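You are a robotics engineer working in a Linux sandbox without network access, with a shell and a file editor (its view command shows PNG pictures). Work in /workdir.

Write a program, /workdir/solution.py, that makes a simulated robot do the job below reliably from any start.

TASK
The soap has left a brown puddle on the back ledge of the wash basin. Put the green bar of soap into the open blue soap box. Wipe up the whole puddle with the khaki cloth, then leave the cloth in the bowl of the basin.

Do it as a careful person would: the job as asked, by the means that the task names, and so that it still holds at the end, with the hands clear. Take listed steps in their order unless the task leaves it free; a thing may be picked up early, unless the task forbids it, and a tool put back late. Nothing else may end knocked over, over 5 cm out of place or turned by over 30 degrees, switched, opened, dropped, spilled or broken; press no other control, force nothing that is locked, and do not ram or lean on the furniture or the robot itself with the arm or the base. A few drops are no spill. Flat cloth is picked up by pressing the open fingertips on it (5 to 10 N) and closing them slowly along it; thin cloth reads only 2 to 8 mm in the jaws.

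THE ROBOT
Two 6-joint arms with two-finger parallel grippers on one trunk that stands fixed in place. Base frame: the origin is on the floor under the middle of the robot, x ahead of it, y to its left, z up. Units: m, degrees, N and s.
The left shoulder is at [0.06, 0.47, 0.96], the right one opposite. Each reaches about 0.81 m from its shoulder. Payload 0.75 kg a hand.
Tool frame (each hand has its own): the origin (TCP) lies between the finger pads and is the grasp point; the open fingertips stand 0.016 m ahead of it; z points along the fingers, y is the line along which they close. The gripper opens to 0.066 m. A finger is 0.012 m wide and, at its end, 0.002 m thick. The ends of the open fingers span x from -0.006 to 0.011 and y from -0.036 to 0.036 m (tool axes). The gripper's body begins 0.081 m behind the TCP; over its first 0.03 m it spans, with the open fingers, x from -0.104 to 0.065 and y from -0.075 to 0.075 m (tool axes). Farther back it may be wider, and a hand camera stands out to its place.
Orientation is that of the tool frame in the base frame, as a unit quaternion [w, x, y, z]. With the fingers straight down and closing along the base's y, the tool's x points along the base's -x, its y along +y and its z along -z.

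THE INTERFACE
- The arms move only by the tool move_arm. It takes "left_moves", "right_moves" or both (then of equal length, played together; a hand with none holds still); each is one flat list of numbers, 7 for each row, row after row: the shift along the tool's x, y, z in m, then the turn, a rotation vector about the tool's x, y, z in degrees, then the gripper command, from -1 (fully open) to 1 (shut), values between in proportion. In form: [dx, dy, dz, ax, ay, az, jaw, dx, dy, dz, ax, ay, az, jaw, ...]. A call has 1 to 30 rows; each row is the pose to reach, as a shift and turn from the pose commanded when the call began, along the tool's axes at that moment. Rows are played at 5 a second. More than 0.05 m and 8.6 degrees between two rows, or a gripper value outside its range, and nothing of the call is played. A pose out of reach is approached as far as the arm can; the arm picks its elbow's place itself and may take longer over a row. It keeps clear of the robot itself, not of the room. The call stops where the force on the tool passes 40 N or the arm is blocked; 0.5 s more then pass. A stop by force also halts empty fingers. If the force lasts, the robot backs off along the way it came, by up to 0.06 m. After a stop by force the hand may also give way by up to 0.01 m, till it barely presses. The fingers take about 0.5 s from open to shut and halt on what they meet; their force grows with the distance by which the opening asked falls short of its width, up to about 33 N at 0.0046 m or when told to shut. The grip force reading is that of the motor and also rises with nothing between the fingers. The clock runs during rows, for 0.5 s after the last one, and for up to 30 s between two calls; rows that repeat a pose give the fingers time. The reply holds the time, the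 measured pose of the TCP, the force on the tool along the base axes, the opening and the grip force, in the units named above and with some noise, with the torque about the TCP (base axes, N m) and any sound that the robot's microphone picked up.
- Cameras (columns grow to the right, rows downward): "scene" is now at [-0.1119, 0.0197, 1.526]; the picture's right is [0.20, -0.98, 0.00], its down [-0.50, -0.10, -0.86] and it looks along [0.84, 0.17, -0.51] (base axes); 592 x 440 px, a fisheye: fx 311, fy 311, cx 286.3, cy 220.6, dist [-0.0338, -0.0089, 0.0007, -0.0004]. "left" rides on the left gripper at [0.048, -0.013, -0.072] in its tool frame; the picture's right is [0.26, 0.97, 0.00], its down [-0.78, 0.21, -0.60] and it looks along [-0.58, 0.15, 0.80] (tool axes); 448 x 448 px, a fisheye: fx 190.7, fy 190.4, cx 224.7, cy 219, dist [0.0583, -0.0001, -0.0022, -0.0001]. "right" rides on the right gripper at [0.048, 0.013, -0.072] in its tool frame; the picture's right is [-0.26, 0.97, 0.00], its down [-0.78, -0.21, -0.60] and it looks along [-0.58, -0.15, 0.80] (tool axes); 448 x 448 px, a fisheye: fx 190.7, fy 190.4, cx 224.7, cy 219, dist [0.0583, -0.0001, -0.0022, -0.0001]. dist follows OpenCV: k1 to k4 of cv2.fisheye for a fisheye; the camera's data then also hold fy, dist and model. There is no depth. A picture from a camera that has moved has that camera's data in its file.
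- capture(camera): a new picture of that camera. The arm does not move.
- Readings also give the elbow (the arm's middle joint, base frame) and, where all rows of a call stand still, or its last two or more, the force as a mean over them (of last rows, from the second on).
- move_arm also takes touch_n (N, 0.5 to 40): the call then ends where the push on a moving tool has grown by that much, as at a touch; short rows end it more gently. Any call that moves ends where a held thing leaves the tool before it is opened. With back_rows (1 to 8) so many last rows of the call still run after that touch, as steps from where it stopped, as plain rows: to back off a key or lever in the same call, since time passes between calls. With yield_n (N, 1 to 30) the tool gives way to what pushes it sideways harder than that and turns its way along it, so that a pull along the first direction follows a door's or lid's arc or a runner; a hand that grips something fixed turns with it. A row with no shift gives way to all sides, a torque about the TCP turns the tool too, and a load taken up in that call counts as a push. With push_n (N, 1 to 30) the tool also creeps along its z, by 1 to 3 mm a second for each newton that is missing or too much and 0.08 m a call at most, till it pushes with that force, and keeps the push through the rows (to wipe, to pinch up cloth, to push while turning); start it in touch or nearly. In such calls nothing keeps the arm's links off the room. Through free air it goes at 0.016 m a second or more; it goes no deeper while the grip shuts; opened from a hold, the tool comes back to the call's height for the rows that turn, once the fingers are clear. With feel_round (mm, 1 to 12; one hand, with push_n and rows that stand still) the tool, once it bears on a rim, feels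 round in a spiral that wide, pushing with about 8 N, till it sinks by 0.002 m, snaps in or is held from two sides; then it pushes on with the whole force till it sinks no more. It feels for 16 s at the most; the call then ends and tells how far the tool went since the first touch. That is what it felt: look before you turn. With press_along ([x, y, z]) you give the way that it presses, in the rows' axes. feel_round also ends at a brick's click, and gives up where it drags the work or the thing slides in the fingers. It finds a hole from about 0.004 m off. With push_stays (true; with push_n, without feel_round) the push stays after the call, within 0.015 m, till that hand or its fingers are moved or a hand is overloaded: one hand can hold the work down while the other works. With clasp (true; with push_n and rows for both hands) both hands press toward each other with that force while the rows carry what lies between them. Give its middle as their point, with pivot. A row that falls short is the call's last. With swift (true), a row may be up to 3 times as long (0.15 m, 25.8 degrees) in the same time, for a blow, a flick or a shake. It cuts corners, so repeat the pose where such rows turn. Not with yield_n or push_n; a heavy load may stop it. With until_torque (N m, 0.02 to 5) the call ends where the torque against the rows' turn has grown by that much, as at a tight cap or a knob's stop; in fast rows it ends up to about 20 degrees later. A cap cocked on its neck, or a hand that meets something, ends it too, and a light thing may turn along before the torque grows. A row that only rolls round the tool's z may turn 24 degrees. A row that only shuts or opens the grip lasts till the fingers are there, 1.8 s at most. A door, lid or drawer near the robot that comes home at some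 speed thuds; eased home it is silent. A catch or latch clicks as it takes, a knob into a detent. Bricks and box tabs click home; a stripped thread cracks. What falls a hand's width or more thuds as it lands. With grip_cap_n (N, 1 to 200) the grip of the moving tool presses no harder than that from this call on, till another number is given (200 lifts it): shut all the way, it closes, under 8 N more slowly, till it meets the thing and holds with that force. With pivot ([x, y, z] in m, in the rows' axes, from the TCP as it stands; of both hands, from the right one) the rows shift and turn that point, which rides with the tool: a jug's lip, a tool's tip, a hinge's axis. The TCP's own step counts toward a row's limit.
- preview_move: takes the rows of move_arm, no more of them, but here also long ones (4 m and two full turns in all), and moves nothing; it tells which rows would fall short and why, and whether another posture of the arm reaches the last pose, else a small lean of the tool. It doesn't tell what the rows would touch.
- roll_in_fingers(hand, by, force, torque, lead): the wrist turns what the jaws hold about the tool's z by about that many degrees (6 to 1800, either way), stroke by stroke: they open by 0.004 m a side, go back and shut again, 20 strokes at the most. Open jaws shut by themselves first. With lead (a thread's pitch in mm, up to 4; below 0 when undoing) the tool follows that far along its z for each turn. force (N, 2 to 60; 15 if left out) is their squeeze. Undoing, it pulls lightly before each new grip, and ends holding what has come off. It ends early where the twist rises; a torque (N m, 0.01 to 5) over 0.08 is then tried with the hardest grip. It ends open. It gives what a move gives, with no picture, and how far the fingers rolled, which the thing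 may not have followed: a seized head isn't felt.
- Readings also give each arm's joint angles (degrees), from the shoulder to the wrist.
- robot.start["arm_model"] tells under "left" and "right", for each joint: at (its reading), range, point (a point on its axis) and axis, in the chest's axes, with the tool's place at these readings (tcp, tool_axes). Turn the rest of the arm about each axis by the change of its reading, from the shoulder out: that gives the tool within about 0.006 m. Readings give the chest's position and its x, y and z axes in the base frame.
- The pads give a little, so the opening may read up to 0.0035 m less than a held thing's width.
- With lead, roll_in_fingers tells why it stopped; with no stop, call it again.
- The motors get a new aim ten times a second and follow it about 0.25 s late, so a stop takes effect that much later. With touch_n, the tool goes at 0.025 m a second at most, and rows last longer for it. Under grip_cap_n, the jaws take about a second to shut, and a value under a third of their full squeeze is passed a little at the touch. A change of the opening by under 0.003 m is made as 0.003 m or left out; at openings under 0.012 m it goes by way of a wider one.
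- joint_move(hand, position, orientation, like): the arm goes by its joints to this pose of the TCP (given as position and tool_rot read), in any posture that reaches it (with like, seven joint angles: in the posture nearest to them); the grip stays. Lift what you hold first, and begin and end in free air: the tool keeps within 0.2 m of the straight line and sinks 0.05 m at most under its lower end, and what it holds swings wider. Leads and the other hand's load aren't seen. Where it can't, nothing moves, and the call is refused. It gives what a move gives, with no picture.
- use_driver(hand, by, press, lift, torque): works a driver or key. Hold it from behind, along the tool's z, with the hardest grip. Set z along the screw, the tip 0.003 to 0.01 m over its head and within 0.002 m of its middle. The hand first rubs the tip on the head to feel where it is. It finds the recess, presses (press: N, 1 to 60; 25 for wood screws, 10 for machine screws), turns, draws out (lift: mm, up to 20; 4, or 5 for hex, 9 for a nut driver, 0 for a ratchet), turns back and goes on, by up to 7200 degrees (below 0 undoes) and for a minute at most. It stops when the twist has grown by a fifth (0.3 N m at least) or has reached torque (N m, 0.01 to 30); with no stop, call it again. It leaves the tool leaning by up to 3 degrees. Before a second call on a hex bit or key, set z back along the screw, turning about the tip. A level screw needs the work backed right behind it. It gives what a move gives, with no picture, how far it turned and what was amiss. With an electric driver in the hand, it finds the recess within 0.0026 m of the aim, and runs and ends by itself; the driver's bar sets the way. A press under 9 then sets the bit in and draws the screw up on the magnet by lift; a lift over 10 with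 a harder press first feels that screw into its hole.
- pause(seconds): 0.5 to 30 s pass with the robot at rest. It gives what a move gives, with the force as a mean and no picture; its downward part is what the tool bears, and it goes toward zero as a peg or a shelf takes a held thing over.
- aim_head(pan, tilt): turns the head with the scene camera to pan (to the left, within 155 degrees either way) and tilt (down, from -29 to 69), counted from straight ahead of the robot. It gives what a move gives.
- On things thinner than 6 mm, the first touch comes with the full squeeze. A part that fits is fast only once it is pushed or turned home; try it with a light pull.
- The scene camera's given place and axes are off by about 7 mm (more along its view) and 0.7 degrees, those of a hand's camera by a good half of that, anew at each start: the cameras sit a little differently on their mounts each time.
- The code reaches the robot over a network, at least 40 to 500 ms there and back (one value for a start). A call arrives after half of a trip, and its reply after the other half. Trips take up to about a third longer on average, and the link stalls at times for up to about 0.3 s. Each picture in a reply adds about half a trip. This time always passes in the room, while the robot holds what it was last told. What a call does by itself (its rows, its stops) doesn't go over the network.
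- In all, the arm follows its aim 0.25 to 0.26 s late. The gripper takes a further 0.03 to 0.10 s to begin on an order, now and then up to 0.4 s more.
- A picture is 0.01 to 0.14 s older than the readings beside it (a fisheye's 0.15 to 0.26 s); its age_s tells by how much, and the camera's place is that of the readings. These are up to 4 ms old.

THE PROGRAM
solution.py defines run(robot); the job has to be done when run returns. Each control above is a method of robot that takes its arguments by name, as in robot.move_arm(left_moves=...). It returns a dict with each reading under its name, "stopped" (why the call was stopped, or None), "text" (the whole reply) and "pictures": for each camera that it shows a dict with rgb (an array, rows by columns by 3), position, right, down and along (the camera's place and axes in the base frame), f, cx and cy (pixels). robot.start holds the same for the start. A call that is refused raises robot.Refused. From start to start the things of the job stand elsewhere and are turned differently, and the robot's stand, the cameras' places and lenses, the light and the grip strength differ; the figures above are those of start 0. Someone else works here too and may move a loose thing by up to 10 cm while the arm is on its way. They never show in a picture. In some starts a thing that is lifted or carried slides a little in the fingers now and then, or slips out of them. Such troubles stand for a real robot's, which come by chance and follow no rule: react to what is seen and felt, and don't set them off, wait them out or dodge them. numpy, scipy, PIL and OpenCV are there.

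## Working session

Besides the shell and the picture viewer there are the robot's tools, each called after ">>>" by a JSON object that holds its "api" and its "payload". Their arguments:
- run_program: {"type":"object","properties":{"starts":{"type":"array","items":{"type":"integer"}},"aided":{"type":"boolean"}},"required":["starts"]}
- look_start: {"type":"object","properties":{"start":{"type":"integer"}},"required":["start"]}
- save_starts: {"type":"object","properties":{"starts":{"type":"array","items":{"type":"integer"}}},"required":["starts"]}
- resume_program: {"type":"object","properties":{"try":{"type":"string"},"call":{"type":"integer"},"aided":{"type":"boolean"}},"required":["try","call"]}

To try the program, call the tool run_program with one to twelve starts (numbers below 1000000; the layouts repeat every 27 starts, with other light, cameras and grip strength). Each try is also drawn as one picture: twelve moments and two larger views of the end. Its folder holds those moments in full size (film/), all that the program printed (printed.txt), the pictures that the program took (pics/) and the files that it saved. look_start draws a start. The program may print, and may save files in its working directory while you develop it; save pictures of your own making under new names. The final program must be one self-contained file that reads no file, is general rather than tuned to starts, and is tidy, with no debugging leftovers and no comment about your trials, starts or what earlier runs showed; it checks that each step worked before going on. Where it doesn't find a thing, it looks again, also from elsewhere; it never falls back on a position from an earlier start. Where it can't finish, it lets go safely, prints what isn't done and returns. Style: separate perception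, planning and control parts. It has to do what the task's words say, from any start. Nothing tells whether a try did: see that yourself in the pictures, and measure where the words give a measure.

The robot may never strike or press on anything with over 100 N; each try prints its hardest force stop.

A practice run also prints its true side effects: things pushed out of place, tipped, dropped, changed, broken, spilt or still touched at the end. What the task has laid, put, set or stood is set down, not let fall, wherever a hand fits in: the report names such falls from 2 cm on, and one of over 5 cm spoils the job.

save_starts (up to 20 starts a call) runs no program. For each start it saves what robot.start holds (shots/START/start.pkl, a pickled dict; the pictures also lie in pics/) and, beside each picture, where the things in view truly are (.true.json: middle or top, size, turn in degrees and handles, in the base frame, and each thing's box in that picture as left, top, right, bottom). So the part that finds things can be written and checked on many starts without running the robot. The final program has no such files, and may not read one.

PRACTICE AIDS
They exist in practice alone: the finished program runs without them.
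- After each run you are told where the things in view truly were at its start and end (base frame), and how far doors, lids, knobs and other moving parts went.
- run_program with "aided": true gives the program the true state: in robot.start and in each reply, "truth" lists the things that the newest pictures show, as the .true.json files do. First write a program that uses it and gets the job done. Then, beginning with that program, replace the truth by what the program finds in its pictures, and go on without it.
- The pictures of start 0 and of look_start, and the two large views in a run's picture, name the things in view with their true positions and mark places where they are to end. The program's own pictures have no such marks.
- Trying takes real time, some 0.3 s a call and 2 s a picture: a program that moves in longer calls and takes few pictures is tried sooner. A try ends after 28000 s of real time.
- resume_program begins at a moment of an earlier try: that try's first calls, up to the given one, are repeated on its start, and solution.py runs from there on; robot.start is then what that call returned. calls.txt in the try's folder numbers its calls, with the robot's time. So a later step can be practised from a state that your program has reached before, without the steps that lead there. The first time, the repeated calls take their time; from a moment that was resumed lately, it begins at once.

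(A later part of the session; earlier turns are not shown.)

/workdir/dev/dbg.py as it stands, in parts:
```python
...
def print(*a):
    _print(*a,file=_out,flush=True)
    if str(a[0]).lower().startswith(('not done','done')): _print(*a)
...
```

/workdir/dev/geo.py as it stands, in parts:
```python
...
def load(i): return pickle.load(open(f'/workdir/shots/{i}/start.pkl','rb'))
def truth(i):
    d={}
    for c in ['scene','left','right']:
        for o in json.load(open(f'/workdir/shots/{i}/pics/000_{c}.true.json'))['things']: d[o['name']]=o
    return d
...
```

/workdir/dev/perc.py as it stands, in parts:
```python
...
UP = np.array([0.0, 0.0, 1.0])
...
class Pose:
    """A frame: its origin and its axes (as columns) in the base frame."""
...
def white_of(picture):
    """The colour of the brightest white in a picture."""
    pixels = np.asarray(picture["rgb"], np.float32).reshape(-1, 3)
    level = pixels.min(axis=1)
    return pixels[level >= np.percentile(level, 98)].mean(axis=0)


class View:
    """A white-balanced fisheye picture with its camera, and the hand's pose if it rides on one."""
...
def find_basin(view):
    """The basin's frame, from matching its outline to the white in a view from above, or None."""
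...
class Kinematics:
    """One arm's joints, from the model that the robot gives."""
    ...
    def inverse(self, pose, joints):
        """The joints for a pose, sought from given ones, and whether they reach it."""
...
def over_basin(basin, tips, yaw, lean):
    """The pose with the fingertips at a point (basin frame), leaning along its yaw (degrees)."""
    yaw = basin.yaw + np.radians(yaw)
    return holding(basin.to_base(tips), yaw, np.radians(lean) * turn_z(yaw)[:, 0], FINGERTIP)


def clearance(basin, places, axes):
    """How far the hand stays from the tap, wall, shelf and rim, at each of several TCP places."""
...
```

```bash
cd /workdir/dev; cat p4_soap.py p5_cloth.py dbg.py t6.py
```

```text
class SoapStep:
    """Puts the soap into its box."""
    TRIES = 5
    CARRY_HEIGHT = 0.036

    def __init__(self, arm, eyes, basin):
        self.arm, self.eyes, self.basin = arm, eyes, basin
        self.soap = self.box = None

    def run(self):
        self.survey()
        for _ in range(self.TRIES):
            if lies_in_box(self.soap, self.box):
                return
            if self.take() and self.carry():
                self.release()
            self.withdraw()
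            self.survey()
        if not lies_in_box(self.soap, self.box):
            raise Unfinished("the soap does not lie in its box")

    def spot(self, view):
        """Notes what the view shows of the soap and the box; tells whether it shows both."""
        soap, box = find_body(view, "soap", self.soap), find_body(view, "box", self.box)
        self.soap, self.box = soap or self.soap, box or self.box
        return soap is not None and box is not None

    def look_down(self, height, shift=0.0):
        """A view from above the middle between the soap and the box."""
        arm, known = self.arm, [thing.p for thing in (self.soap, self.box) if thing is not None]
        point = np.mean(known, axis=0) + height * UP + shift
        pose = plan_lookout(arm.kinematics, arm.joints, point)
        if pose is not None:
            arm.rise(pose.p[2] - 0.03)
            arm.move(pose, 0.01)
        return self.eyes.hand(arm, calibrate=True)

    def survey(self):
        """Finds both things from above; if need be from higher up, from aside and by the head."""
        if self.soap is None:
            self.spot(self.eyes.hand(self.arm))
        for height, aside, pan in ((0.15, 0.0, 10), (0.22, 0.05, 40), (0.22, -0.05, -20), (0.3, 0.0, 10)):
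            if self.soap or self.box:
                if self.spot(self.look_down(height, np.array([aside, 0.0, 0.0]))):
                    return
            self.spot(self.eyes.scene(pan, 55))
        raise Unfinished("the soap and its box were not both found")

    def take(self):
        """Comes down on the soap, looking afresh at each height, and grips it."""
        arm, heights, level = self.arm, (0.06, 0.03, 0.0), 0
        for _ in range(9):
            grasp = plan_soap_grasp(arm.kinematics, arm.joints, self.soap, self.box, self.basin,
                                    free=level == 0)
            if grasp is None:
                raise Unfinished("the soap or its box is out of reach")
            arm.rise(grasp.p[2] + heights[level])
            arrived = arm.move(grasp.shifted(heights[level] * UP), (0.008, 0.004, 0.003)[level],
                               (0.025, 0.015, 0.01)[level], (5, 4, 2)[level])
            soap = find_body(self.eyes.hand(arm, calibrate=level < 2), "soap", self.soap)
            if soap is None:
                return False
            off = np.abs((soap.p - self.soap.p) @ grasp.R)
            turned = abs(wrap(soap.yaw - self.soap.yaw, np.pi))
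            self.soap = soap
            if not arrived or off.max() > 0.03 or turned > 0.4:
                level = 0
            elif level == 0 or np.all(off < [0.012, 0.007, 0.007]) and turned < 0.15:
                level += 1
            else:
                level = 1
            if level == len(heights):
                arm.set_opening(0.0, rows=8)
                return self.holds_soap()
        return False

    def holds_soap(self):
        return 0.75 * SOAP_SIZE[1] < self.arm.opening < SOAP_SIZE[1] + 0.002

    def soap_in_hand(self, view):
        """Where the soap's middle is taken to be (tool axes), so that the fingertips stay clear."""
        expected = Pose(view.tool.to_base(SOAP_IN_HAND), turn_z(view.tool.yaw))
        soap = find_body(view, "soap", expected, height_play=0.006)
        held = SOAP_IN_HAND if soap is None else view.tool.to_own(soap.p)
        return np.clip(held, [-0.03, -0.002, 0.0125], [0.04, 0.002, 0.025])

    def carry(self):
        """Carries the soap low to the box and lowers it in, looking afresh at each height."""
        arm, heights, level = self.arm, (self.CARRY_HEIGHT, 0.02, 0.003), 0
        held = SOAP_IN_HAND
        for _ in range(9):
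            drop, _ = plan_soap_drop(arm.kinematics, arm.joints, self.box, self.basin, held,
                                     free=level == 0)
            if drop is None:
                raise Unfinished("the soap box is out of reach")
            arm.rise(drop.p[2] + heights[level], step=0.012)
            if self.holds_soap():
                arm.move(drop.shifted(heights[level] * UP), (0.006, 0.004, 0.003)[level],
                         (0.018, 0.01, 0.006)[level], (5, 4, 2)[level])
            if not self.holds_soap():
                return False
            if level == 2:
                return True
            view = self.eyes.hand(arm)
            box = find_body(view, "box", self.box, 0.005, 0.05) or self.seek_box()
            held = self.soap_in_hand(view)
            off = np.abs((view.tool.to_base(held) - box.p) @ turn_z(box.yaw))[:2]
            turned = abs(wrap(box.yaw - view.tool.yaw, np.pi))
            self.box = box
            aligned = np.all(off < [0.012, 0.008]) and turned < 0.15 and not arm.stopped
            level = level + 1 if aligned else 0
        return False

    def seek_box(self):
        """Looks for the box from higher up and by the head while the hand holds the soap."""
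        for height in (0.08, 0.13):
            self.arm.rise(self.box.p[2] + height)
            box = (find_body(self.eyes.hand(self.arm), "box", self.box, 0.005, 0.05)
                   or find_body(self.eyes.scene(10, 55), "box", self.box, 0.005, 0.05))
            if box is not None:
                return box
        raise Unfinished("the soap box was not found again")

    def release(self):
        """Opens only a little, as fingers spread inside the box would lift it."""
        arm, seated = self.arm, self.arm.pose
        for spare in (0.003, 0.0):
            arm.set_opening(SOAP_SIZE[1] + spare, rows=3)
            arm.rise(seated.p[2] + 0.025, step=0.006)
            box = find_body(self.eyes.hand(arm), "box", self.box, 0.02, 0.05)
            if box is None or box.p[2] < self.box.p[2] + 0.014:
                break
            arm.move(seated, 0.003, 0.008, 2)
        self.soap = Pose(soap_seat(self.box), self.box.R)

    def withdraw(self):
        """Opens the hand; soap that it still holds is first put back where it was taken."""
        arm = self.arm
        if arm.jaw > 0 and self.holds_soap():
            back = Pose(self.soap.p - arm.pose.R @ SOAP_IN_HAND + 0.002 * UP, arm.pose.R)
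            if np.linalg.norm((back.p - arm.pose.p)[:2]) > 0.01:
                arm.rise(back.p[2] + self.CARRY_HEIGHT)
                arm.move(back.shifted(self.CARRY_HEIGHT * UP))
            arm.move(back, 0.003, 0.01, 2)
        elif arm.opening < 0.75 * SOAP_SIZE[1]:
            arm.rise(self.box.p[2] + 0.05)
        arm.set_opening(FULL_OPENING)


class ClothStep:
    """Wipes up the puddle and leaves the cloth in the bowl."""
    TRIES = 7
    HOVER = 0.032

    def __init__(self, arm, eyes, basin):
        self.arm, self.eyes, self.basin = arm, eyes, basin
        self.spill, self.wiped = None, False

    def run(self):
        self.find_puddle()
        for _ in range(self.TRIES):
            if not self.holds_cloth():
                chart, cloth = self.find_cloth()
                if self.wiped and lies_in_bowl(chart.own[cloth]):
                    return
                self.pinch(chart, cloth)
            if self.holds_cloth() and not self.wiped:
                self.wipe()
            if self.holds_cloth() and self.wiped:
                self.lay_in_bowl()
        raise Unfinished("the cloth is not in the bowl" if self.wiped else "the puddle is not wiped up")

    def go(self, goal, within=0.006, step=0.02):
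        *corners, goal = plan_route(self.basin, self.arm.pose, goal)
        return (all(self.arm.move(corner, 0.015, step) for corner in corners)
                and self.arm.move(goal, within, step))

    def hover(self, x, y):
        """Holds the hand low over the ledge, where it stays under the shelf."""
        return self.go(over_basin(self.basin, [x, y, self.HOVER], 8, 35))

    def chart(self, calibrate=False):
        return BasinMap(self.eyes.hand(self.arm, calibrate), self.basin)

    def overviews(self):
        """Charts of the whole basin: by the hand from two places, and by the head."""
        for y in (0.08, -0.06):
            self.go(over_basin(self.basin, [-0.3, y, 0.12], 10, 20), 0.015)
            yield self.chart()
            yield BasinMap(self.eyes.scene(*head_towards(self.basin.to_base(BOWL_MIDDLE))), self.basin)

    def find_puddle(self):
        """Finds the puddle from afar, then measures it and the ledge's edges from close by."""
        first = BasinMap(self.eyes.scene(*head_towards(self.basin.to_base(BOWL_MIDDLE))), self.basin)
        for far in chain([first], self.overviews()):
            puddle = far.puddle()
            if puddle is None:
                continue
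            _, y, _ = far.own[puddle].mean(axis=0)
            self.hover(-LEDGE_DEPTH + 0.02, y - 0.03)
            view = self.eyes.hand(self.arm, calibrate=True)
            self.basin = BasinMap(view, self.basin).aligned_basin()
            near = BasinMap(view, self.basin)
            puddle = near.puddle()
            if puddle is not None:
                self.spill = near.own[puddle][:, :2].min(axis=0), near.own[puddle][:, :2].max(axis=0)
                return
        raise Unfinished("the puddle was not found")

    def find_cloth(self):
        """A chart that shows the cloth, and its cells."""
        if self.arm.opening < PINCH_OPENING - 0.005:
            self.lift()
            self.arm.set_opening(PINCH_OPENING)
        for chart in chain([self.chart()], self.overviews()):
            cloth = chart.cloth()
            if cloth is not None and chart.seen[grow(cloth, 3) & ~cloth].mean() > 0.6:
                return chart, cloth
        raise Unfinished("the cloth was not found on the basin")

    def holds_cloth(self):
        return self.arm.jaw > 0.9 and 0.001 < self.arm.opening < 0.035

    def lift(self):
        tips = self.basin.to_own(self.arm.pose.to_base(FINGERTIP))
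        self.arm.rise(self.arm.pose.p[2] + basin_surface(tips) + self.HOVER - tips[2], 0.01)

    def pinch(self, chart, cloth):
        """Comes over the cloth till it lies as last seen, presses on it and closes the fingers."""
        arm, pose = self.arm, None
        arm.set_opening(PINCH_OPENING, rows=1)
        for _ in range(5):
            last, pose = pose, plan_pinch(arm.kinematics, arm.joints, chart, cloth)
            if pose is None:
                raise Unfinished("the hand finds no room at the cloth")
            if last and np.linalg.norm(pose.p - last.p) < 0.015 and np.allclose(pose.R, last.R):
                break
            self.go(pose.shifted(self.HOVER * UP), 0.004)
            chart = self.chart(calibrate=True)
            cloth = chart.cloth()
            if cloth is None:
                return
        arm.move(pose.shifted(0.018 * UP), 0.004, 0.01, 2)
        arm.move(pose.shifted(0.003 * UP), step=0.006, tries=1)
        arm.press([STILL] * 10, 7)
        arm.set_opening(0.0, rows=16, **arm.pressing(7))
        self.lift()

    def wipe(self):
        """Wipes to and fro with a steady push, then looks whether the ledge is clean."""
        arm, (low, high) = self.arm, self.spill
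        poses = [over_basin(self.basin, place, 12, 36) for place in plan_strokes(low, high, 3)]
        if not (self.go(poses[0].shifted(0.02 * UP), 0.005, 0.015) and self.holds_cloth()):
            return
        arm.move(poses[0].shifted(0.002 * UP), step=0.006, tries=1)
        arm.press([STILL] * 5, 5)
        for last, pose in zip(poses, poses[1:]):
            count = min(steps_between(last, pose, 0.01, 0.1), 29)
            arm.press([last.relative(last.towards(pose, (k + 1) / count)) for k in range(count)], 5)
            if arm.stopped or not self.holds_cloth():
                break
        self.lift()
        self.wiped = self.ledge_is_clean()

    def ledge_is_clean(self):
        """Looks at the puddle's place from beside it; from farther off if the cloth hides it."""
        low, high = self.spill
        for x, aside in ((0.0, 0.045), (-0.03, 0.055), (-0.09, 0.03)):
            self.hover((low[0] + high[0]) / 2 + x, low[1] - aside)
            in_view, brown = self.chart().stains(low - 0.008, high + 0.008)
            if in_view > 0.8 or brown > 0.5e-4:
                return brown <= 0.5e-4
        return False

    def lay_in_bowl(self):
        """Takes the cloth down along the bowl's side, sets it on the floor and lets go."""
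        arm, floor = self.arm, BOWL_MIDDLE + [-0.01, 0.02, 0.0]
        for tips, yaw, lean in (([-0.17, 0.12, 0.01], 15, 32), (floor + [0.0, 0.03, 0.05], 25, 22),
                                (floor + [0.0, 0.0, 0.012], 25, 22)):
            if not (self.go(over_basin(self.basin, tips, yaw, lean), 0.008, 0.015) and self.holds_cloth()):
                return
        arm.set_opening(FULL_OPENING, rows=6)
        arm.move(arm.pose.shifted(self.basin.R @ [-0.02, 0.0, 0.09]), 0.01, 0.012)


def run(robot):
    left, right = Arm(robot, "left"), Arm(robot, "right")
    eyes = Eyes(robot, (left, right))
    home = right.pose
    try:
        basin = find_basin(eyes.scene(-12, 45))
        SoapStep(left, eyes, basin).run()
        left.rise(0.95)
        left.move(Pose(np.array([0.33, 0.27, 1.0]), left.pose.R), 0.02)
        step = ClothStep(right, eyes, basin)
        step.run()
        step.go(home, 0.02)
        print("done")
    except Unfinished as trouble:
        print("Not done:", trouble)


# ---------------- development only ----------------
import pickle, sys
np.set_printoptions(precision=4,suppress=True,linewidth=200)
LOG=[]; _out=open('dbg.txt','w'); _print=print
def print(*a):
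    _print(*a,file=_out,flush=True)
    if str(a[0]).lower().startswith(('not done','done')): _print(*a)
def _truth(r):
    o=''
    for t in r.get('truth',[]) or []:
        if t['name'] in('bar of soap','soap box'): o+=' %s%s %s/%s'%(t['name'][-4:],t['centre'],t['yaw'],t['tilt'])
        if t['name']=='khaki wiping cloth': o+=' cloth%s top %s'%(t['centre'],t['top_z'])
    return o
def _caller():
    f=sys._getframe(2); n=[]
    while f and len(n)<3:
        if not f.f_code.co_name.startswith('_'): n.append(f.f_code.co_name)
        f=f.f_back
    return '/'.join(n[::-1])
class _Robot:
    def __init__(s,r): s._r=r; s.start=r.start; s.Refused=r.Refused; s.n=0; s.last=None
    def __getattr__(s,k):
        f=getattr(s._r,k)
        def _g(**kw):
            r=f(**kw); s.n+=1; s.last=r
            if k=='move_arm':
                side='left' if 'left_moves' in kw else 'right'
                print('%3d %5.1f %-26s %s n%2d p%s o%.4f F%s %s %s'%(s.n,r['time'],_caller()[:-5],side[0],len(kw[side+'_moves'])//7,np.array(r[side+'_position']),r[side+'_opening'],np.round(r[side+'_contact_force']).astype(int),{a:b for a,b in kw.items() if a in('push_n',)} or '',(r['stopped'] or '')[:100]))
            elif k=='capture': print('%3d       %-26s cap %s%s'%(s.n,_caller(),kw['camera'],_truth(r)))
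            return r
        return _g
def _wrap_fn(name,show):
    f=globals()[name]
    def _g(*a,**k):
        r=f(*a,**k); print('            %s ->'%name,show(r,*a)); return r
    globals()[name]=_g
_pose=lambda r:None if r is None else '%s yaw %.0f'%(r.p,np.degrees(r.yaw))
_wrap_fn('find_body',lambda r,v,n,*a:'%s %s'%(n,_pose(r))+(' tool %s'%(v.tool.to_own(r.p)*1000).round(1) if r and v.tool else ''))
_wrap_fn('mount_error',lambda r,*a:(r*1000).round(1))
_wrap_fn('find_basin',lambda r,*a:_pose(r))
_wrap_fn('plan_pinch',lambda r,k,j,ch,cl:'%s z %s clear %.3f cloth %s %s %.0f'%(_pose(r),r.R[:,2].round(2),clearance(ch.basin,r.p,r.R),ch.points[cl].min(0)[:2],ch.points[cl].max(0)[:2],cl.sum()*0.04) if r else None)
_wrap_fn('plan_route',lambda r,b,s,g:'%d to %s clear %.3f'%(len(r),g.p,clearance(b,g.p,g.R)))
_wrap_fn('lies_in_bowl',lambda r,p:'%s %s'%(r,p.mean(0)))
def _wrap_m(cls,name,show):
    f=getattr(cls,name)
    def _g(*a,**k):
        r=f(*a,**k); print('            %s ->'%name,show(r,*a)); return r
    setattr(cls,name,_g)
_wrap_m(BasinMap,'aligned_basin',lambda r,s:'%s edges %s %s'%(_pose(r),s.back_edge,s.left_edge))
_wrap_m(BasinMap,'puddle',lambda r,s:None if r is None else '%s %s'%(s.points[r].min(0)[:2],s.points[r].max(0)[:2]))
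_wrap_m(BasinMap,'stains',lambda r,s,*a:'view %.2f brown %.2f cm2'%(r[0],r[1]*1e4))
_ob=BasinMap.__init__
def _bi(s,view,basin):
    _ob(s,view,basin); LOG[-1]['basin']=(basin.p,basin.R)
BasinMap.__init__=_bi
_oi=View.__init__
def _vi(s,picture,white,camera=None,tool=None,opening=FULL_OPENING):
    _oi(s,picture,white,camera,tool,opening)
    LOG.append(dict(n=_R[0].n,who=_caller(),pic=picture,white=white,camera=camera and (camera.p,camera.R),tool=tool and (tool.p,tool.R),opening=opening,truth=_R[0].last and _R[0].last.get('truth')))
View.__init__=_vi
_R=[None]; _run=run
def run(robot):
    _R[0]=_Robot(robot)
    try: _run(_R[0])
    finally: pickle.dump(LOG,open('log.pkl','wb'))
import geo
from perc import *
from t4 import draw
np.set_printoptions(precision=3,suppress=True,linewidth=200)
s=geo.load(2); K=Kinematics(s,'right'); B=Pose(np.array([0.74,-0.347,0.85]),np.eye(3))
w=white_of(s['pictures']['right']); mount=camera_pose(s['pictures']['right']).relative(K.tool)
pic=geo.loadpic('../runs/005_start2/pics/007_right.png'); v=View(pic,w,tool=camera_pose(pic).compose(mount))
M=BasinMap(v,B); print(M.back_edge,M.left_edge); c=M.cloth(); p=M.puddle(); print(M.own[c].min(0),M.own[c].max(0),M.own[p].min(0),M.own[p].max(0))
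import time; t=time.time(); P=plan_pinch(K,K.inverse(v.tool,K.at)[0],M,c); print(time.time()-t,P.p,P.R[:,2],clearance(B,P.p,P.R),clearance(B,P.p+0.032*UP,P.R))
floor=BOWL_MIDDLE+[-0.01,0.02,0]
W=[over_basin(B,t,y,l) for t,y,l in [([-0.095,0.177,0.032],8,35)]+[(t,12,36) for t in plan_strokes(M.own[p].min(0),M.own[p].max(0),3)]+[([-0.084,0.127,0.032],8,35),([-0.114,0.117,0.032],8,35),([-0.17,0.12,0.01],15,32),(floor+[0,0.03,0.05],25,22),(floor+[0,0,0.012],25,22),(floor+[-0.02,0,0.1],25,22),([-0.3,0.08,0.12],10,20),([-0.3,-0.06,0.12],10,20)]]
for a,b in zip([K.tool]+W,W): print(b.p,'%.3f'%clearance(B,b.p,b.R),K.reaches(b,K.at),np.degrees(K.inverse(b,K.at)[0]).round(),len(plan_route(B,a,b)))
```

View /workdir/start0/pics/000_scene.png

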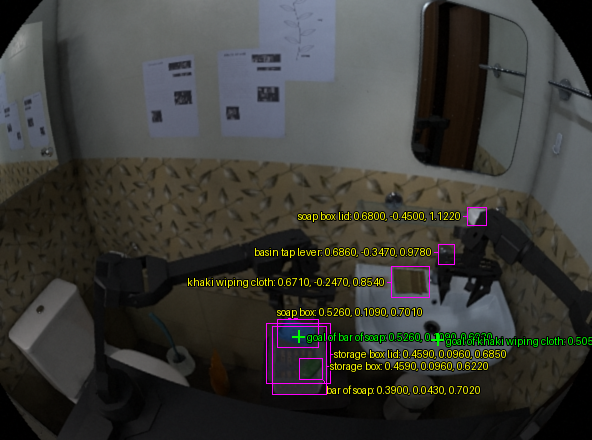

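```bash
cd /workdir/dev; python t6.py; ls ../runs; cat show.py; cat geo.py | head -60; python -c "
import geo,numpy as np
s=geo.load(2); print(np.round(s['arm_model']['right']['range'],0)); print(np.round(s['arm_model']['left']['range'],0))"
```

```text
0.002804499907104425 0.2816399639964002
[-0.126  0.036 -0.014] [ 0.     0.158 -0.   ] [-0.112  0.172 -0.   ] [-0.058  0.238 -0.   ]
0.15178203582763672 [ 0.658 -0.227  0.869] [ 0.557 -0.049 -0.829] 0.022787193362049405 0.032870333228902315
[ 0.645 -0.17   0.901] 0.037 True [ 31.  46.   0.  56. -18.  47.  32.] 3
[ 0.66  -0.2    0.869] 0.027 True [ 27.  46.   0.  62. -14.  38.  23.] 1
[ 0.66  -0.101  0.869] 0.027 True [ 35.  64.   0.  28. -16.  56.  29.] 1
[ 0.673 -0.2    0.869] 0.014 True [ 26.  49.   0.  56. -13.  40.  21.] 1
[ 0.673 -0.101  0.869] 0.014 False [ 35.  70.   0.  16. -15.  61.  26.] 1
[ 0.65  -0.2    0.869] 0.037 True [ 27.  44.   0.  65. -15.  36.  25.] 1
[ 0.65  -0.101  0.869] 0.037 True [ 36.  59.   0.  36. -18.  52.  31.] 1
[ 0.65  -0.2    0.869] 0.037 True [ 27.  44.   0.  65. -15.  36.  25.] 1
[ 0.656 -0.22   0.901] 0.025 True [ 26.  42.   0.  62. -15.  43.  26.] 1
[ 0.626 -0.23   0.901] 0.023 True [ 26.  36.   0.  75. -17.  37.  29.] 1
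[ 0.571 -0.227  0.879] 0.030 True [ 28.  29.   0.  89. -13.  31.  22.] 1
[ 0.499 -0.295  0.835] 0.008 True [ 21.  22.   0. 108.   3.  28.  -6.] 1
[ 0.499 -0.325  0.797] -0.003 True [ 17.  26.   0. 111.   8.  21. -15.] 3
[ 0.479 -0.325  0.885] 0.053 True [ 18.  12.   0. 112.   5.  34. -11.] 1
[ 0.445 -0.266  0.989] 0.096 True [ 31.   4.   0. 101.  -8.  56.  25.] 1
[ 0.445 -0.406  0.989] 0.096 True [  9.  -5.   0. 112.   0.  53.  -1.] 1
003_start0
004_start0
005_start2
006_start2
007_start2
008_start0
008_start4
009_start0
009_start14
009_start7
010_start0
010_start14
010_start7
import sys,glob
from geo import *
d=sorted(glob.glob('/workdir/runs/%s*'%sys.argv[1]))[-1]
fs=[f for f in sorted(glob.glob(d+'/pics/*.png')) if '/000_' not in f]
n=int(sys.argv[2]) if len(sys.argv)>2 else 4
S=float(sys.argv[3]) if len(sys.argv)>3 else 1
if len(sys.argv)>4: fs=eval('fs['+sys.argv[4]+']')
ims=[]
for f in fs:
    im=loadpic(f)['rgb']
    im=im[:int(sys.argv[5])] if len(sys.argv)>5 else im
    if 'scene' in f: im=np.clip(im[:,72:520]*1.6,0,255).astype(np.uint8)
    im=cv2.resize(im,None,fx=S,fy=S,interpolation=cv2.INTER_CUBIC)
    cv2.putText(im,f.split('/')[-1][:-4],(2,14),0,0.5,(255,255,0),1); ims.append(im)
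save('/workdir/dev/a.png',tile(ims,n))
import numpy as np, cv2, pickle, json
def project(cam, P):
    P=np.asarray(P,float)
    d=P-np.asarray(cam['position'])
    x=d@np.asarray(cam['right']); y=d@np.asarray(cam['down']); z=d@np.asarray(cam['along'])
    r=np.hypot(x,y); th=np.arctan2(r,z); k=cam['dist']
    td=th*(1+k[0]*th**2+k[1]*th**4+k[2]*th**6+k[3]*th**8)
    s=td/np.maximum(r,1e-9)
    return np.stack([cam['cx']+cam['f']*x*s, cam['cy']+cam['fy']*y*s],-1)
def rays(cam, uv):
    uv=np.asarray(uv,float)
    x=(uv[...,0]-cam['cx'])/cam['f']; y=(uv[...,1]-cam['cy'])/cam['fy']
    td=np.hypot(x,y); th=td.copy(); k=cam['dist']
    for _ in range(8):
        f=th*(1+k[0]*th**2+k[1]*th**4+k[2]*th**6+k[3]*th**8)-td
        df=1+3*k[0]*th**2+5*k[1]*th**4+7*k[2]*th**6+9*k[3]*th**8
        th=th-f/df
    s=np.sin(th)/np.maximum(td,1e-9)
    return (x*s)[...,None]*np.asarray(cam['right'])+(y*s)[...,None]*np.asarray(cam['down'])+np.cos(th)[...,None]*np.asarray(cam['along'])
def onz(cam,uv,z):
    r=rays(cam,uv); p=np.asarray(cam['position'])
    return p+r*((z-p[2])/r[...,2])[...,None]
def ortho(cam,z,xr,yr,res=0.001,grid=0.05):
    xs=np.arange(xr[1],xr[0],-res); ys=np.arange(yr[1],yr[0],-res)
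    X,Y=np.meshgrid(xs,ys,indexing='ij')
    uv=project(cam,np.stack([X,Y,np.full_like(X,z)],-1)).astype(np.float32)
    im=cv2.remap(cam['rgb'],uv[...,0],uv[...,1],cv2.INTER_CUBIC)
    if grid:
        for x in np.arange(np.ceil(xr[0]/grid)*grid,xr[1],grid):
            r=int(round((xr[1]-x)/res)); 
            if r<im.shape[0]: im[r,::4]=(255,0,0)
            cv2.putText(im,'%.2f'%x,(0,r-2),0,0.4,(255,255,0),1)
        for y in np.arange(np.ceil(yr[0]/grid)*grid,yr[1],grid):
            c=int(round((yr[1]-y)/res)); 
            if c<im.shape[1]: im[::4,c]=(255,0,0)
            cv2.putText(im,'%.2f'%y,(c+2,12),0,0.4,(255,255,0),1)
    return im
def load(i): return pickle.load(open(f'/workdir/shots/{i}/start.pkl','rb'))
def truth(i):
    d={}
    for c in ['scene','left','right']:
        for o in json.load(open(f'/workdir/shots/{i}/pics/000_{c}.true.json'))['things']: d[o['name']]=o
    return d
def loadpic(path):
    path=path[:-4] if path.endswith('.png') else path
    c=json.load(open(path+'.json'))
    c={k:(np.array(v) if isinstance(v,list) else v) for k,v in c.items()}
    c['rgb']=cv2.imread(path+'.png')[...,::-1].copy()
    return c
def save(path,im): cv2.imwrite(path,np.ascontiguousarray(im[...,::-1]))
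def tile(ims,n):
    h=max(i.shape[0] for i in ims); w=max(i.shape[1] for i in ims)
    ims=[np.pad(i,((0,h-i.shape[0]),(0,w-i.shape[1]),(0,0))) for i in ims]
    while len(ims)%n: ims.append(np.zeros_like(ims[0]))
    return np.vstack([np.hstack(ims[i:i+n]) for i in range(0,len(ims),n)])
[[-175.  175.]
 [-104.   70.]
 [   0.    0.]
 [   2.  178.]
 [-175.  175.]
 [-105.  126.]
 [-175.  175.]]
[[-175.  175.]
 [-104.   70.]
 [   0.    0.]
 [   2.  178.]
 [-175.  175.]
 [-105.  126.]
 [-175.  175.]]
```

```bash
cd /workdir/dev; cat > t7.py <<'E'
import geo
from perc import *
np.set_printoptions(precision=3,suppress=True,linewidth=200)
s=geo.load(2); K=Kinematics(s,'right'); B=Pose(np.array([0.74,-0.347,0.85]),np.eye(3))
for yaw,lean in [(12,36),(20,36),(25,36),(20,40),(25,40),(20,44),(30,40)]:
    o=''
    for t in [(-0.08,0.147,0),(-0.08,0.246,0),(-0.066,0.147,0),(-0.066,0.246,0)]:
        b=over_basin(B,t,yaw,lean); j,f=K.inverse(b,K.at)
        o+=' | %.3f %s %s'%(clearance(B,b.p,b.R),f,np.degrees(j[[1,3]]).round())
    print(yaw,lean,o)
print()
for t in [(-0.245,0.02,-0.072),(-0.255,0.03,-0.072),(-0.265,0.03,-0.072),(-0.255,0.05,-0.072)]:
  for yaw,lean in [(25,22),(0,22),(0,30),(10,30),(25,30),(0,35)]:
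    b=over_basin(B,t,yaw,lean); j,f=K.inverse(b,K.at)
    print(t,yaw,lean,'%.3f %.3f'%(clearance(B,b.p,b.R),clearance(B,b.p+0.04*UP,b.R)),np.degrees(j).round())
E
python t7.py; cat ../runs/007_start2/printed.txt | tail -40
```

```text
12 36  | 0.028 True [46. 62.] | 0.028 True [63. 29.] | 0.014 True [49. 56.] | 0.014 False [69. 17.]
20 36  | 0.018 True [46. 63.] | 0.019 True [60. 34.] | 0.005 True [49. 57.] | 0.005 True [69. 17.]
25 36  | 0.009 True [46. 63.] | 0.014 True [60. 36.] | 0.000 True [49. 57.] | 0.000 True [67. 21.]
20 40  | 0.018 True [44. 68.] | 0.029 True [56. 44.] | 0.015 True [46. 63.] | 0.015 True [61. 36.]
25 40  | 0.009 True [44. 69.] | 0.024 True [55. 46.] | 0.004 True [46. 63.] | 0.010 True [60. 37.]
20 44  | 0.020 True [42. 73.] | 0.032 True [53. 52.] | 0.015 True [45. 68.] | 0.025 True [57. 45.]
30 40  | -0.000 True [44. 68.] | 0.019 True [55. 46.] | -0.003 True [47. 63.] | 0.005 True [59. 38.]

(-0.245, 0.02, -0.072) 25 22 -0.003 0.017 [ 17.  26.   0. 111.   8.  21. -15.]
(-0.245, 0.02, -0.072) 0 22 0.007 0.022 [ 21.  26.   0. 111. -20.  24.  38.]
(-0.245, 0.02, -0.072) 0 30 0.023 0.040 [ 23.  25.   0. 117. -49.  15.  68.]
(-0.245, 0.02, -0.072) 10 30 0.014 0.034 [ 20.  24.   0. 118. -33.   9.  42.]
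(-0.245, 0.02, -0.072) 25 30 0.008 0.030 [ 16.  24.   0. 118.  29.   9. -36.]
(-0.245, 0.02, -0.072) 0 35 0.035 0.052 [ 24.  25.   0. 120. -81.  14. 101.]
(-0.255, 0.03, -0.072) 25 22 -0.010 0.014 [ 19.  25.   0. 113.   7.  20. -12.]
(-0.255, 0.03, -0.072) 0 22 0.011 0.025 [ 23.  26.   0. 112. -22.  24.  42.]
(-0.255, 0.03, -0.072) 0 30 0.030 0.045 [ 25.  24.   0. 118. -51.  16.  72.]
(-0.255, 0.03, -0.072) 10 30 0.024 0.041 [ 22.  24.   0. 119. -40.  10.  50.]
(-0.255, 0.03, -0.072) 25 30 0.007 0.030 [ 18.  24.   0. 120.  26.   8. -31.]
(-0.255, 0.03, -0.072) 0 35 0.031 0.058 [ 26.  24.   0. 122. -82.  15. 104.]
(-0.265, 0.03, -0.072) 25 22 -0.002 0.017 [ 19.  24.   0. 115.   7.  19. -12.]
(-0.265, 0.03, -0.072) 0 22 0.021 0.033 [ 24.  25.   0. 114. -23.  23.  44.]
(-0.265, 0.03, -0.072) 0 30 0.036 0.053 [ 26.  23.   0. 120. -55.  15.  76.]
(-0.265, 0.03, -0.072) 10 30 0.030 0.048 [ 23.  23.   0. 122. -45.   9.  56.]
(-0.265, 0.03, -0.072) 25 30 0.016 0.035 [ 19.  22.   0. 122.  28.   7. -33.]
(-0.265, 0.03, -0.072) 0 35 0.024 0.064 [ 27.  23.   0. 124. -85.  15. 108.]
(-0.255, 0.05, -0.072) 25 22 -0.006 0.015 [ 22.  26.   0. 111.   4.  21.  -7.]
(-0.255, 0.05, -0.072) 0 22 0.013 0.026 [ 26.  27.   0. 110. -23.  25.  45.]
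(-0.255, 0.05, -0.072) 0 30 0.031 0.046 [ 28.  25.   0. 116. -50.  18.  73.]
(-0.255, 0.05, -0.072) 10 30 0.020 0.038 [ 25.  25.   0. 117. -41.  12.  54.]
(-0.255, 0.05, -0.072) 25 30 0.003 0.028 [ 21.  24.   0. 118.  13.   8. -17.]
(-0.255, 0.05, -0.072) 0 35 0.026 0.058 [ 29.  25.   0. 119. -77.  17. 101.]
L away t 59.0 p [0.4549 0.1472 0.9889] z [ 0.25  -0.218 -0.943] y [ 0.648  0.761 -0.004] F [14.7, -13.0, 0.9] o 0.0661 g 0.0 q [39.0, 17.8, 0.0, 81.9, 0.8, 61.1, -1.7] stop 
down t 60.7 p [ 0.6561 -0.2049  0.8938] z [ 0.575  0.209 -0.791] y [-0.341  0.94   0.   ] F [-21.1, -10.8, 1.5] o 0.005 g 33.0 q [24.9, 42.1, 0.0, 65.5, -5.1, 35.0, 8.0] stop 
press t 62.3 p [ 0.6589 -0.203   0.8865] z [ 0.58   0.214 -0.786] y [-0.345  0.939  0.002] F [-6.0, -3.3, 4.0] o 0.005 g 33.1 q [24.9, 43.0, 0.0, 65.5, -5.4, 33.5, 8.3] stop 
wipe t 65.3 p [ 0.6676 -0.098   0.8713] z [ 0.609  0.216 -0.763] y [-0.337  0.941 -0.002] F [-23.3, -19.8, 8.1] o 0.005 g 33.2 q [34.1, 59.7, 0.0, 37.3, -13.2, 44.4, 20.4] stop 
wipe back t 68.3 p [ 0.663  -0.1888  0.8713] z [ 0.604  0.236 -0.761] y [-0.355  0.935  0.008] F [19.8, 14.0, 10.7] o 0.005 g 33.2 q [25.9, 45.4, 0.0, 65.2, -6.0, 29.3, 9.4] stop 
lift t 70.4 p [ 0.6575 -0.2009  0.8863] z [ 0.55   0.199 -0.811] y [-0.346  0.938 -0.004] F [-4.5, -0.9, -8.6] o 0.005 g 32.9 q [25.2, 44.1, 0.0, 62.5, -5.0, 37.9, 7.8] stop 
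back t 71.6 p [ 0.6578 -0.2223  0.9014] z [ 0.556  0.205 -0.806] y [-0.346  0.938  0.   ] F [27.3, 12.5, -1.3] o 0.005 g 33.3 q [23.0, 40.9, 0.0, 65.6, -2.7, 37.4, 4.4] stop 
    {'centre': [0.672, -0.22, 0.875], 'corners': [[0.741, -0.219, 0.852], [0.723, -0.173, 0.874], [0.618, -0.213, 0.864], [0.611, -0.268, 0.885]], 'top_z': 0.911, 'lies_open': 0.15}
down t 73.7 p [ 0.6576 -0.2064  0.8926] z [ 0.574  0.212 -0.791] y [-0.343  0.939  0.004] F [-21.5, -11.1, 0.5] o 0.005 g 32.7 q [24.6, 42.2, 0.0, 65.5, -4.6, 34.7, 7.6] stop 
press t 75.4 p [ 0.6609 -0.204   0.8858] z [ 0.583  0.215 -0.783] y [-0.341  0.94   0.004] F [-0.4, 0.0, 4.8] o 0.005 g 32.8 q [24.7, 43.2, 0.0, 65.3, -5.0, 33.2, 8.0] stop 
wipe t 78.7 p [ 0.6694 -0.0995  0.8711] z [ 0.611  0.22  -0.76 ] y [-0.337  0.942  0.002] F [-23.6, -19.5, 8.0] o 0.005 g 33.0 q [33.8, 59.7, 0.0, 37.3, -13.0, 44.1, 20.3] stop 
wipe back t 81.8 p [ 0.6641 -0.1909  0.8712] z [ 0.604  0.237 -0.761] y [-0.354  0.935  0.01 ] F [20.6, 13.7, 10.1] o 0.005 g 32.8 q [25.6, 45.3, 0.0, 65.3, -5.6, 29.1, 9.0] stop 
wipe t 85.0 p [ 0.672  -0.1     0.8712] z [ 0.612  0.222 -0.759] y [-0.337  0.941  0.003] F [-22.7, -18.9, 9.8] o 0.005 g 33.0 q [33.6, 60.4, 0.0, 36.1, -12.9, 44.4, 20.0] stop 
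wipe back t 88.2 p [ 0.6662 -0.1899  0.8712] z [ 0.604  0.238 -0.761] y [-0.356  0.935  0.01 ] F [20.2, 14.0, 10.2] o 0.005 g 32.2 q [25.6, 45.8, 0.0, 64.3, -5.4, 29.7, 8.7] stop 
lift t 90.2 p [ 0.6601 -0.2033  0.8863] z [ 0.55   0.202 -0.811] y [-0.344  0.939  0.001] F [-4.7, -1.6, -9.1] o 0.005 g 33.6 q [24.8, 44.4, 0.0, 62.0, -4.4, 38.0, 7.2] stop 
back t 91.2 p [ 0.6577 -0.2188  0.9038] z [ 0.556  0.205 -0.805] y [-0.345  0.939  0.001] F [25.9, 13.0, -1.2] o 0.005 g 33.7 q [23.4, 41.0, 0.0, 65.0, -3.0, 37.7, 5.0] stop 
    {'centre': [0.673, -0.218, 0.877], 'corners': [[0.741, -0.214, 0.852], [0.723, -0.171, 0.875], [0.618, -0.209, 0.867], [0.613, -0.267, 0.889]], 'top_z': 0.912, 'lies_open': 0.16}
lift t 93.5 p [ 0.6529 -0.2219  0.94  ] z [ 0.537  0.198 -0.82 ] y [-0.345  0.939  0.001] F [-13.3, -4.7, -15.7] o 0.005 g 32.7 q [23.3, 38.5, 0.0, 61.8, -2.4, 44.9, 4.2] stop 
over bowl t 95.9 p [ 0.5285 -0.269   0.9433] z [ 0.268  0.14  -0.953] y [-0.494  0.87  -0.01 ] F [18.5, 8.1, -0.3] o 0.0049 g 33.3 q [22.6, 20.7, 0.0, 85.8, 1.9, 55.9, -8.0] stop 
    {'centre': [0.531, -0.27, 0.911], 'corners': [[0.591, -0.25, 0.897], [0.576, -0.226, 0.886], [0.464, -0.307, 0.893], [0.481, -0.319, 0.945]], 'top_z': 0.963, 'lies_open': 0.12}
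in bowl t 99.1 p [ 0.4967 -0.3182  0.8372] z [ 0.13   0.102 -0.986] y [-0.642  0.766 -0.005] F [5.8, 2.2, 6.0] o 0.0049 g 32.6 q [17.8, 25.8, 0.0, 98.6, 4.5, 46.8, -25.0] stop 
    {'centre': [0.496, -0.32, 0.806], 'corners': [[0.549, -0.292, 0.782], [0.529, -0.269, 0.773], [0.446, -0.331, 0.819], [0.45, -0.379, 0.794]], 'top_z': 0.861, 'lies_open': 0.12}
press t 103.2 p [ 0.4969 -0.3187  0.8209] z [ 0.126  0.101 -0.987] y [-0.646  0.763 -0.004] F [5.0, 2.7, 6.3] o 0.0049 g 32.7 q [17.7, 27.7, 0.0, 99.2, 4.7, 44.6, -25.8] stop 
    {'centre': [0.496, -0.32, 0.792], 'corners': [[0.549, -0.297, 0.767], [0.532, -0.265, 0.769], [0.432, -0.363, 0.782], [0.462, -0.376, 0.831]], 'top_z': 0.845, 'lies_open': 0.13}
open t 106.4 p [ 0.4969 -0.3187  0.8209] z [ 0.126  0.101 -0.987] y [-0.644  0.765 -0.004] F [-4.7, -1.5, 0.4] o 0.0499 g 0.1 q [17.7, 27.7, 0.0, 99.2, 4.8, 44.5, -25.6] stop 
up t 108.6 p [ 0.4649 -0.3259  0.9308] z [ 0.077  0.081 -0.994] y [-0.648  0.762  0.012] F [-2.8, -1.5, -9.9] o 0.0499 g 0.1 q [18.2, 14.0, 0.0, 97.0, 3.3, 63.5, -23.5] stop 
    {'centre': [0.494, -0.332, 0.776], 'corners': [[0.561, -0.367, 0.765], [0.538, -0.275, 0.776], [0.426, -0.343, 0.791], [0.456, -0.408, 0.775]], 'top_z': 0.801, 'lies_open': 0.2}
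```

```bash
cd /workdir/dev; cat > t8.py <<'E'
import geo
from perc import *
np.set_printoptions(precision=3,suppress=True,linewidth=200)
for i in range(27):
    s=geo.load(i); T=geo.truth(i); tap=np.array(T['basin tap lever']['centre'] if 'basin tap lever' in T else [np.nan]*3)
    o='%2d tap %s R %s L %s'%(i,tap[:2],np.array(s['right_position']),np.array(s['left_position']))
    for c in ('scene','right'):
        p=s['pictures'][c]; tool=None
        if c=='right':
            w,x,y,z=s['right_tool_rot']; tool=Pose(np.array(s['right_position']),Rotation.from_quat([x,y,z,w]).as_matrix())
        b=find_basin(View(p,white_of(p),tool=tool))
        o+=' | %s'%('None' if b is None else '%s %.0f'%(((b.p-tap-[0.054,0,0])[:2]*1000).round(),np.degrees(b.yaw)))
    print(o)
E
python t8.py
```

```text
 0 tap [ 0.686 -0.347] R [ 0.357 -0.269  1.083] L [0.344 0.084 1.005] | [11. 16.] 0 | None
 1 tap [ 0.636 -0.347] R [ 0.335 -0.289  1.029] L [0.287 0.046 1.048] | [7. 4.] 0 | None
 2 tap [ 0.686 -0.347] R [ 0.385 -0.305  1.059] L [0.352 0.043 1.004] | [11. 10.] 0 | None
 3 tap [ 0.686 -0.347] R [ 0.294 -0.197  1.123] L [0.351 0.043 1.004] | [23.  7.] 0 | None
 4 tap [ 0.686 -0.347] R [ 0.357 -0.217  1.05 ] L [0.284 0.061 1.082] | [-19.  22.] 0 | None
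 5 tap [ 0.636 -0.347] R [ 0.385 -0.278  1.076] L [0.349 0.062 1.004] | [-17.  -2.] 0 | None
 6 tap [ 0.686 -0.347] R [ 0.352 -0.227  1.075] L [0.285 0.054 1.043] | [23. 16.] 0 | None
 7 tap [ 0.686 -0.347] R [ 0.392 -0.308  1.053] L [0.344 0.085 1.005] | [-7.  4.] 0 | None
 8 tap [ 0.686 -0.347] R [ 0.398 -0.291  1.039] L [0.279 0.08  1.073] | [ 2. -2.] 0 | None
 9 tap [ 0.686 -0.347] R [ 0.31  -0.172  1.094] L [0.287 0.044 1.068] | [-4. -2.] 0 | None
10 tap [ 0.686 -0.347] R [ 0.418 -0.342  1.049] L [0.347 0.069 1.005] | [-4.  4.] 0 | None
11 tap [ 0.686 -0.347] R [ 0.425 -0.359  1.052] L [0.287 0.048 1.064] | [-10.  16.] 0 | None
12 tap [ 0.686 -0.347] R [ 0.389 -0.286  1.033] L [0.281 0.073 1.047] | [-31.  16.] 0 | None
13 tap [ 0.686 -0.397] R [ 0.306 -0.286  1.133] L [0.353 0.026 1.003] | [20. -6.] 0 | [  2. -36.] 0
14 tap [ 0.686 -0.347] R [ 0.402 -0.299  1.057] L [0.344 0.083 1.004] | [29. -2.] 0 | None
15 tap [ 0.636 -0.347] R [ 0.305 -0.18   1.11 ] L [0.343 0.087 1.004] | [22.  7.] 0 | [-17.   4.] 0
16 tap [ 0.636 -0.347] R [ 0.368 -0.312  1.073] L [0.284 0.059 1.074] | [1. 7.] 0 | None
17 tap [ 0.686 -0.347] R [ 0.354 -0.224  1.074] L [0.346 0.079 1.004] | [-10.  22.] 0 | None
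18 tap [ 0.686 -0.347] R [ 0.341 -0.242  1.09 ] L [0.341 0.096 1.006] | [ 2. 25.] 0 | [26.  7.] 3
19 tap [ 0.686 -0.347] R [ 0.303 -0.184  1.089] L [0.284 0.06  1.064] | None | None
20 tap [ 0.636 -0.347] R [ 0.408 -0.269  1.039] L [0.288 0.032 1.06 ] | [ 7. 10.] 0 | None
21 tap [ 0.686 -0.347] R [ 0.405 -0.287  1.07 ] L [0.338 0.106 1.004] | [-7. -2.] 0 | None
22 tap [ 0.686 -0.347] R [ 0.405 -0.262  1.038] L [0.284 0.059 1.055] | [ 2. 13.] 0 | None
23 tap [nan nan] R [ 0.284 -0.211  1.136] L [0.287 0.045 1.068] | [nan nan] -2 | [nan nan] 4
24 tap [ 0.636 -0.347] R [ 0.428 -0.335  1.031] L [0.351 0.045 1.004] | [19.  4.] 0 | None
25 tap [ 0.686 -0.347] R [ 0.361 -0.299  1.108] L [0.342 0.09  1.004] | [26.  4.] 0 | None
26 tap [ 0.636 -0.347] R [ 0.388 -0.326  1.071] L [0.282 0.067 1.048] | [-26.   4.] 0 | None
```

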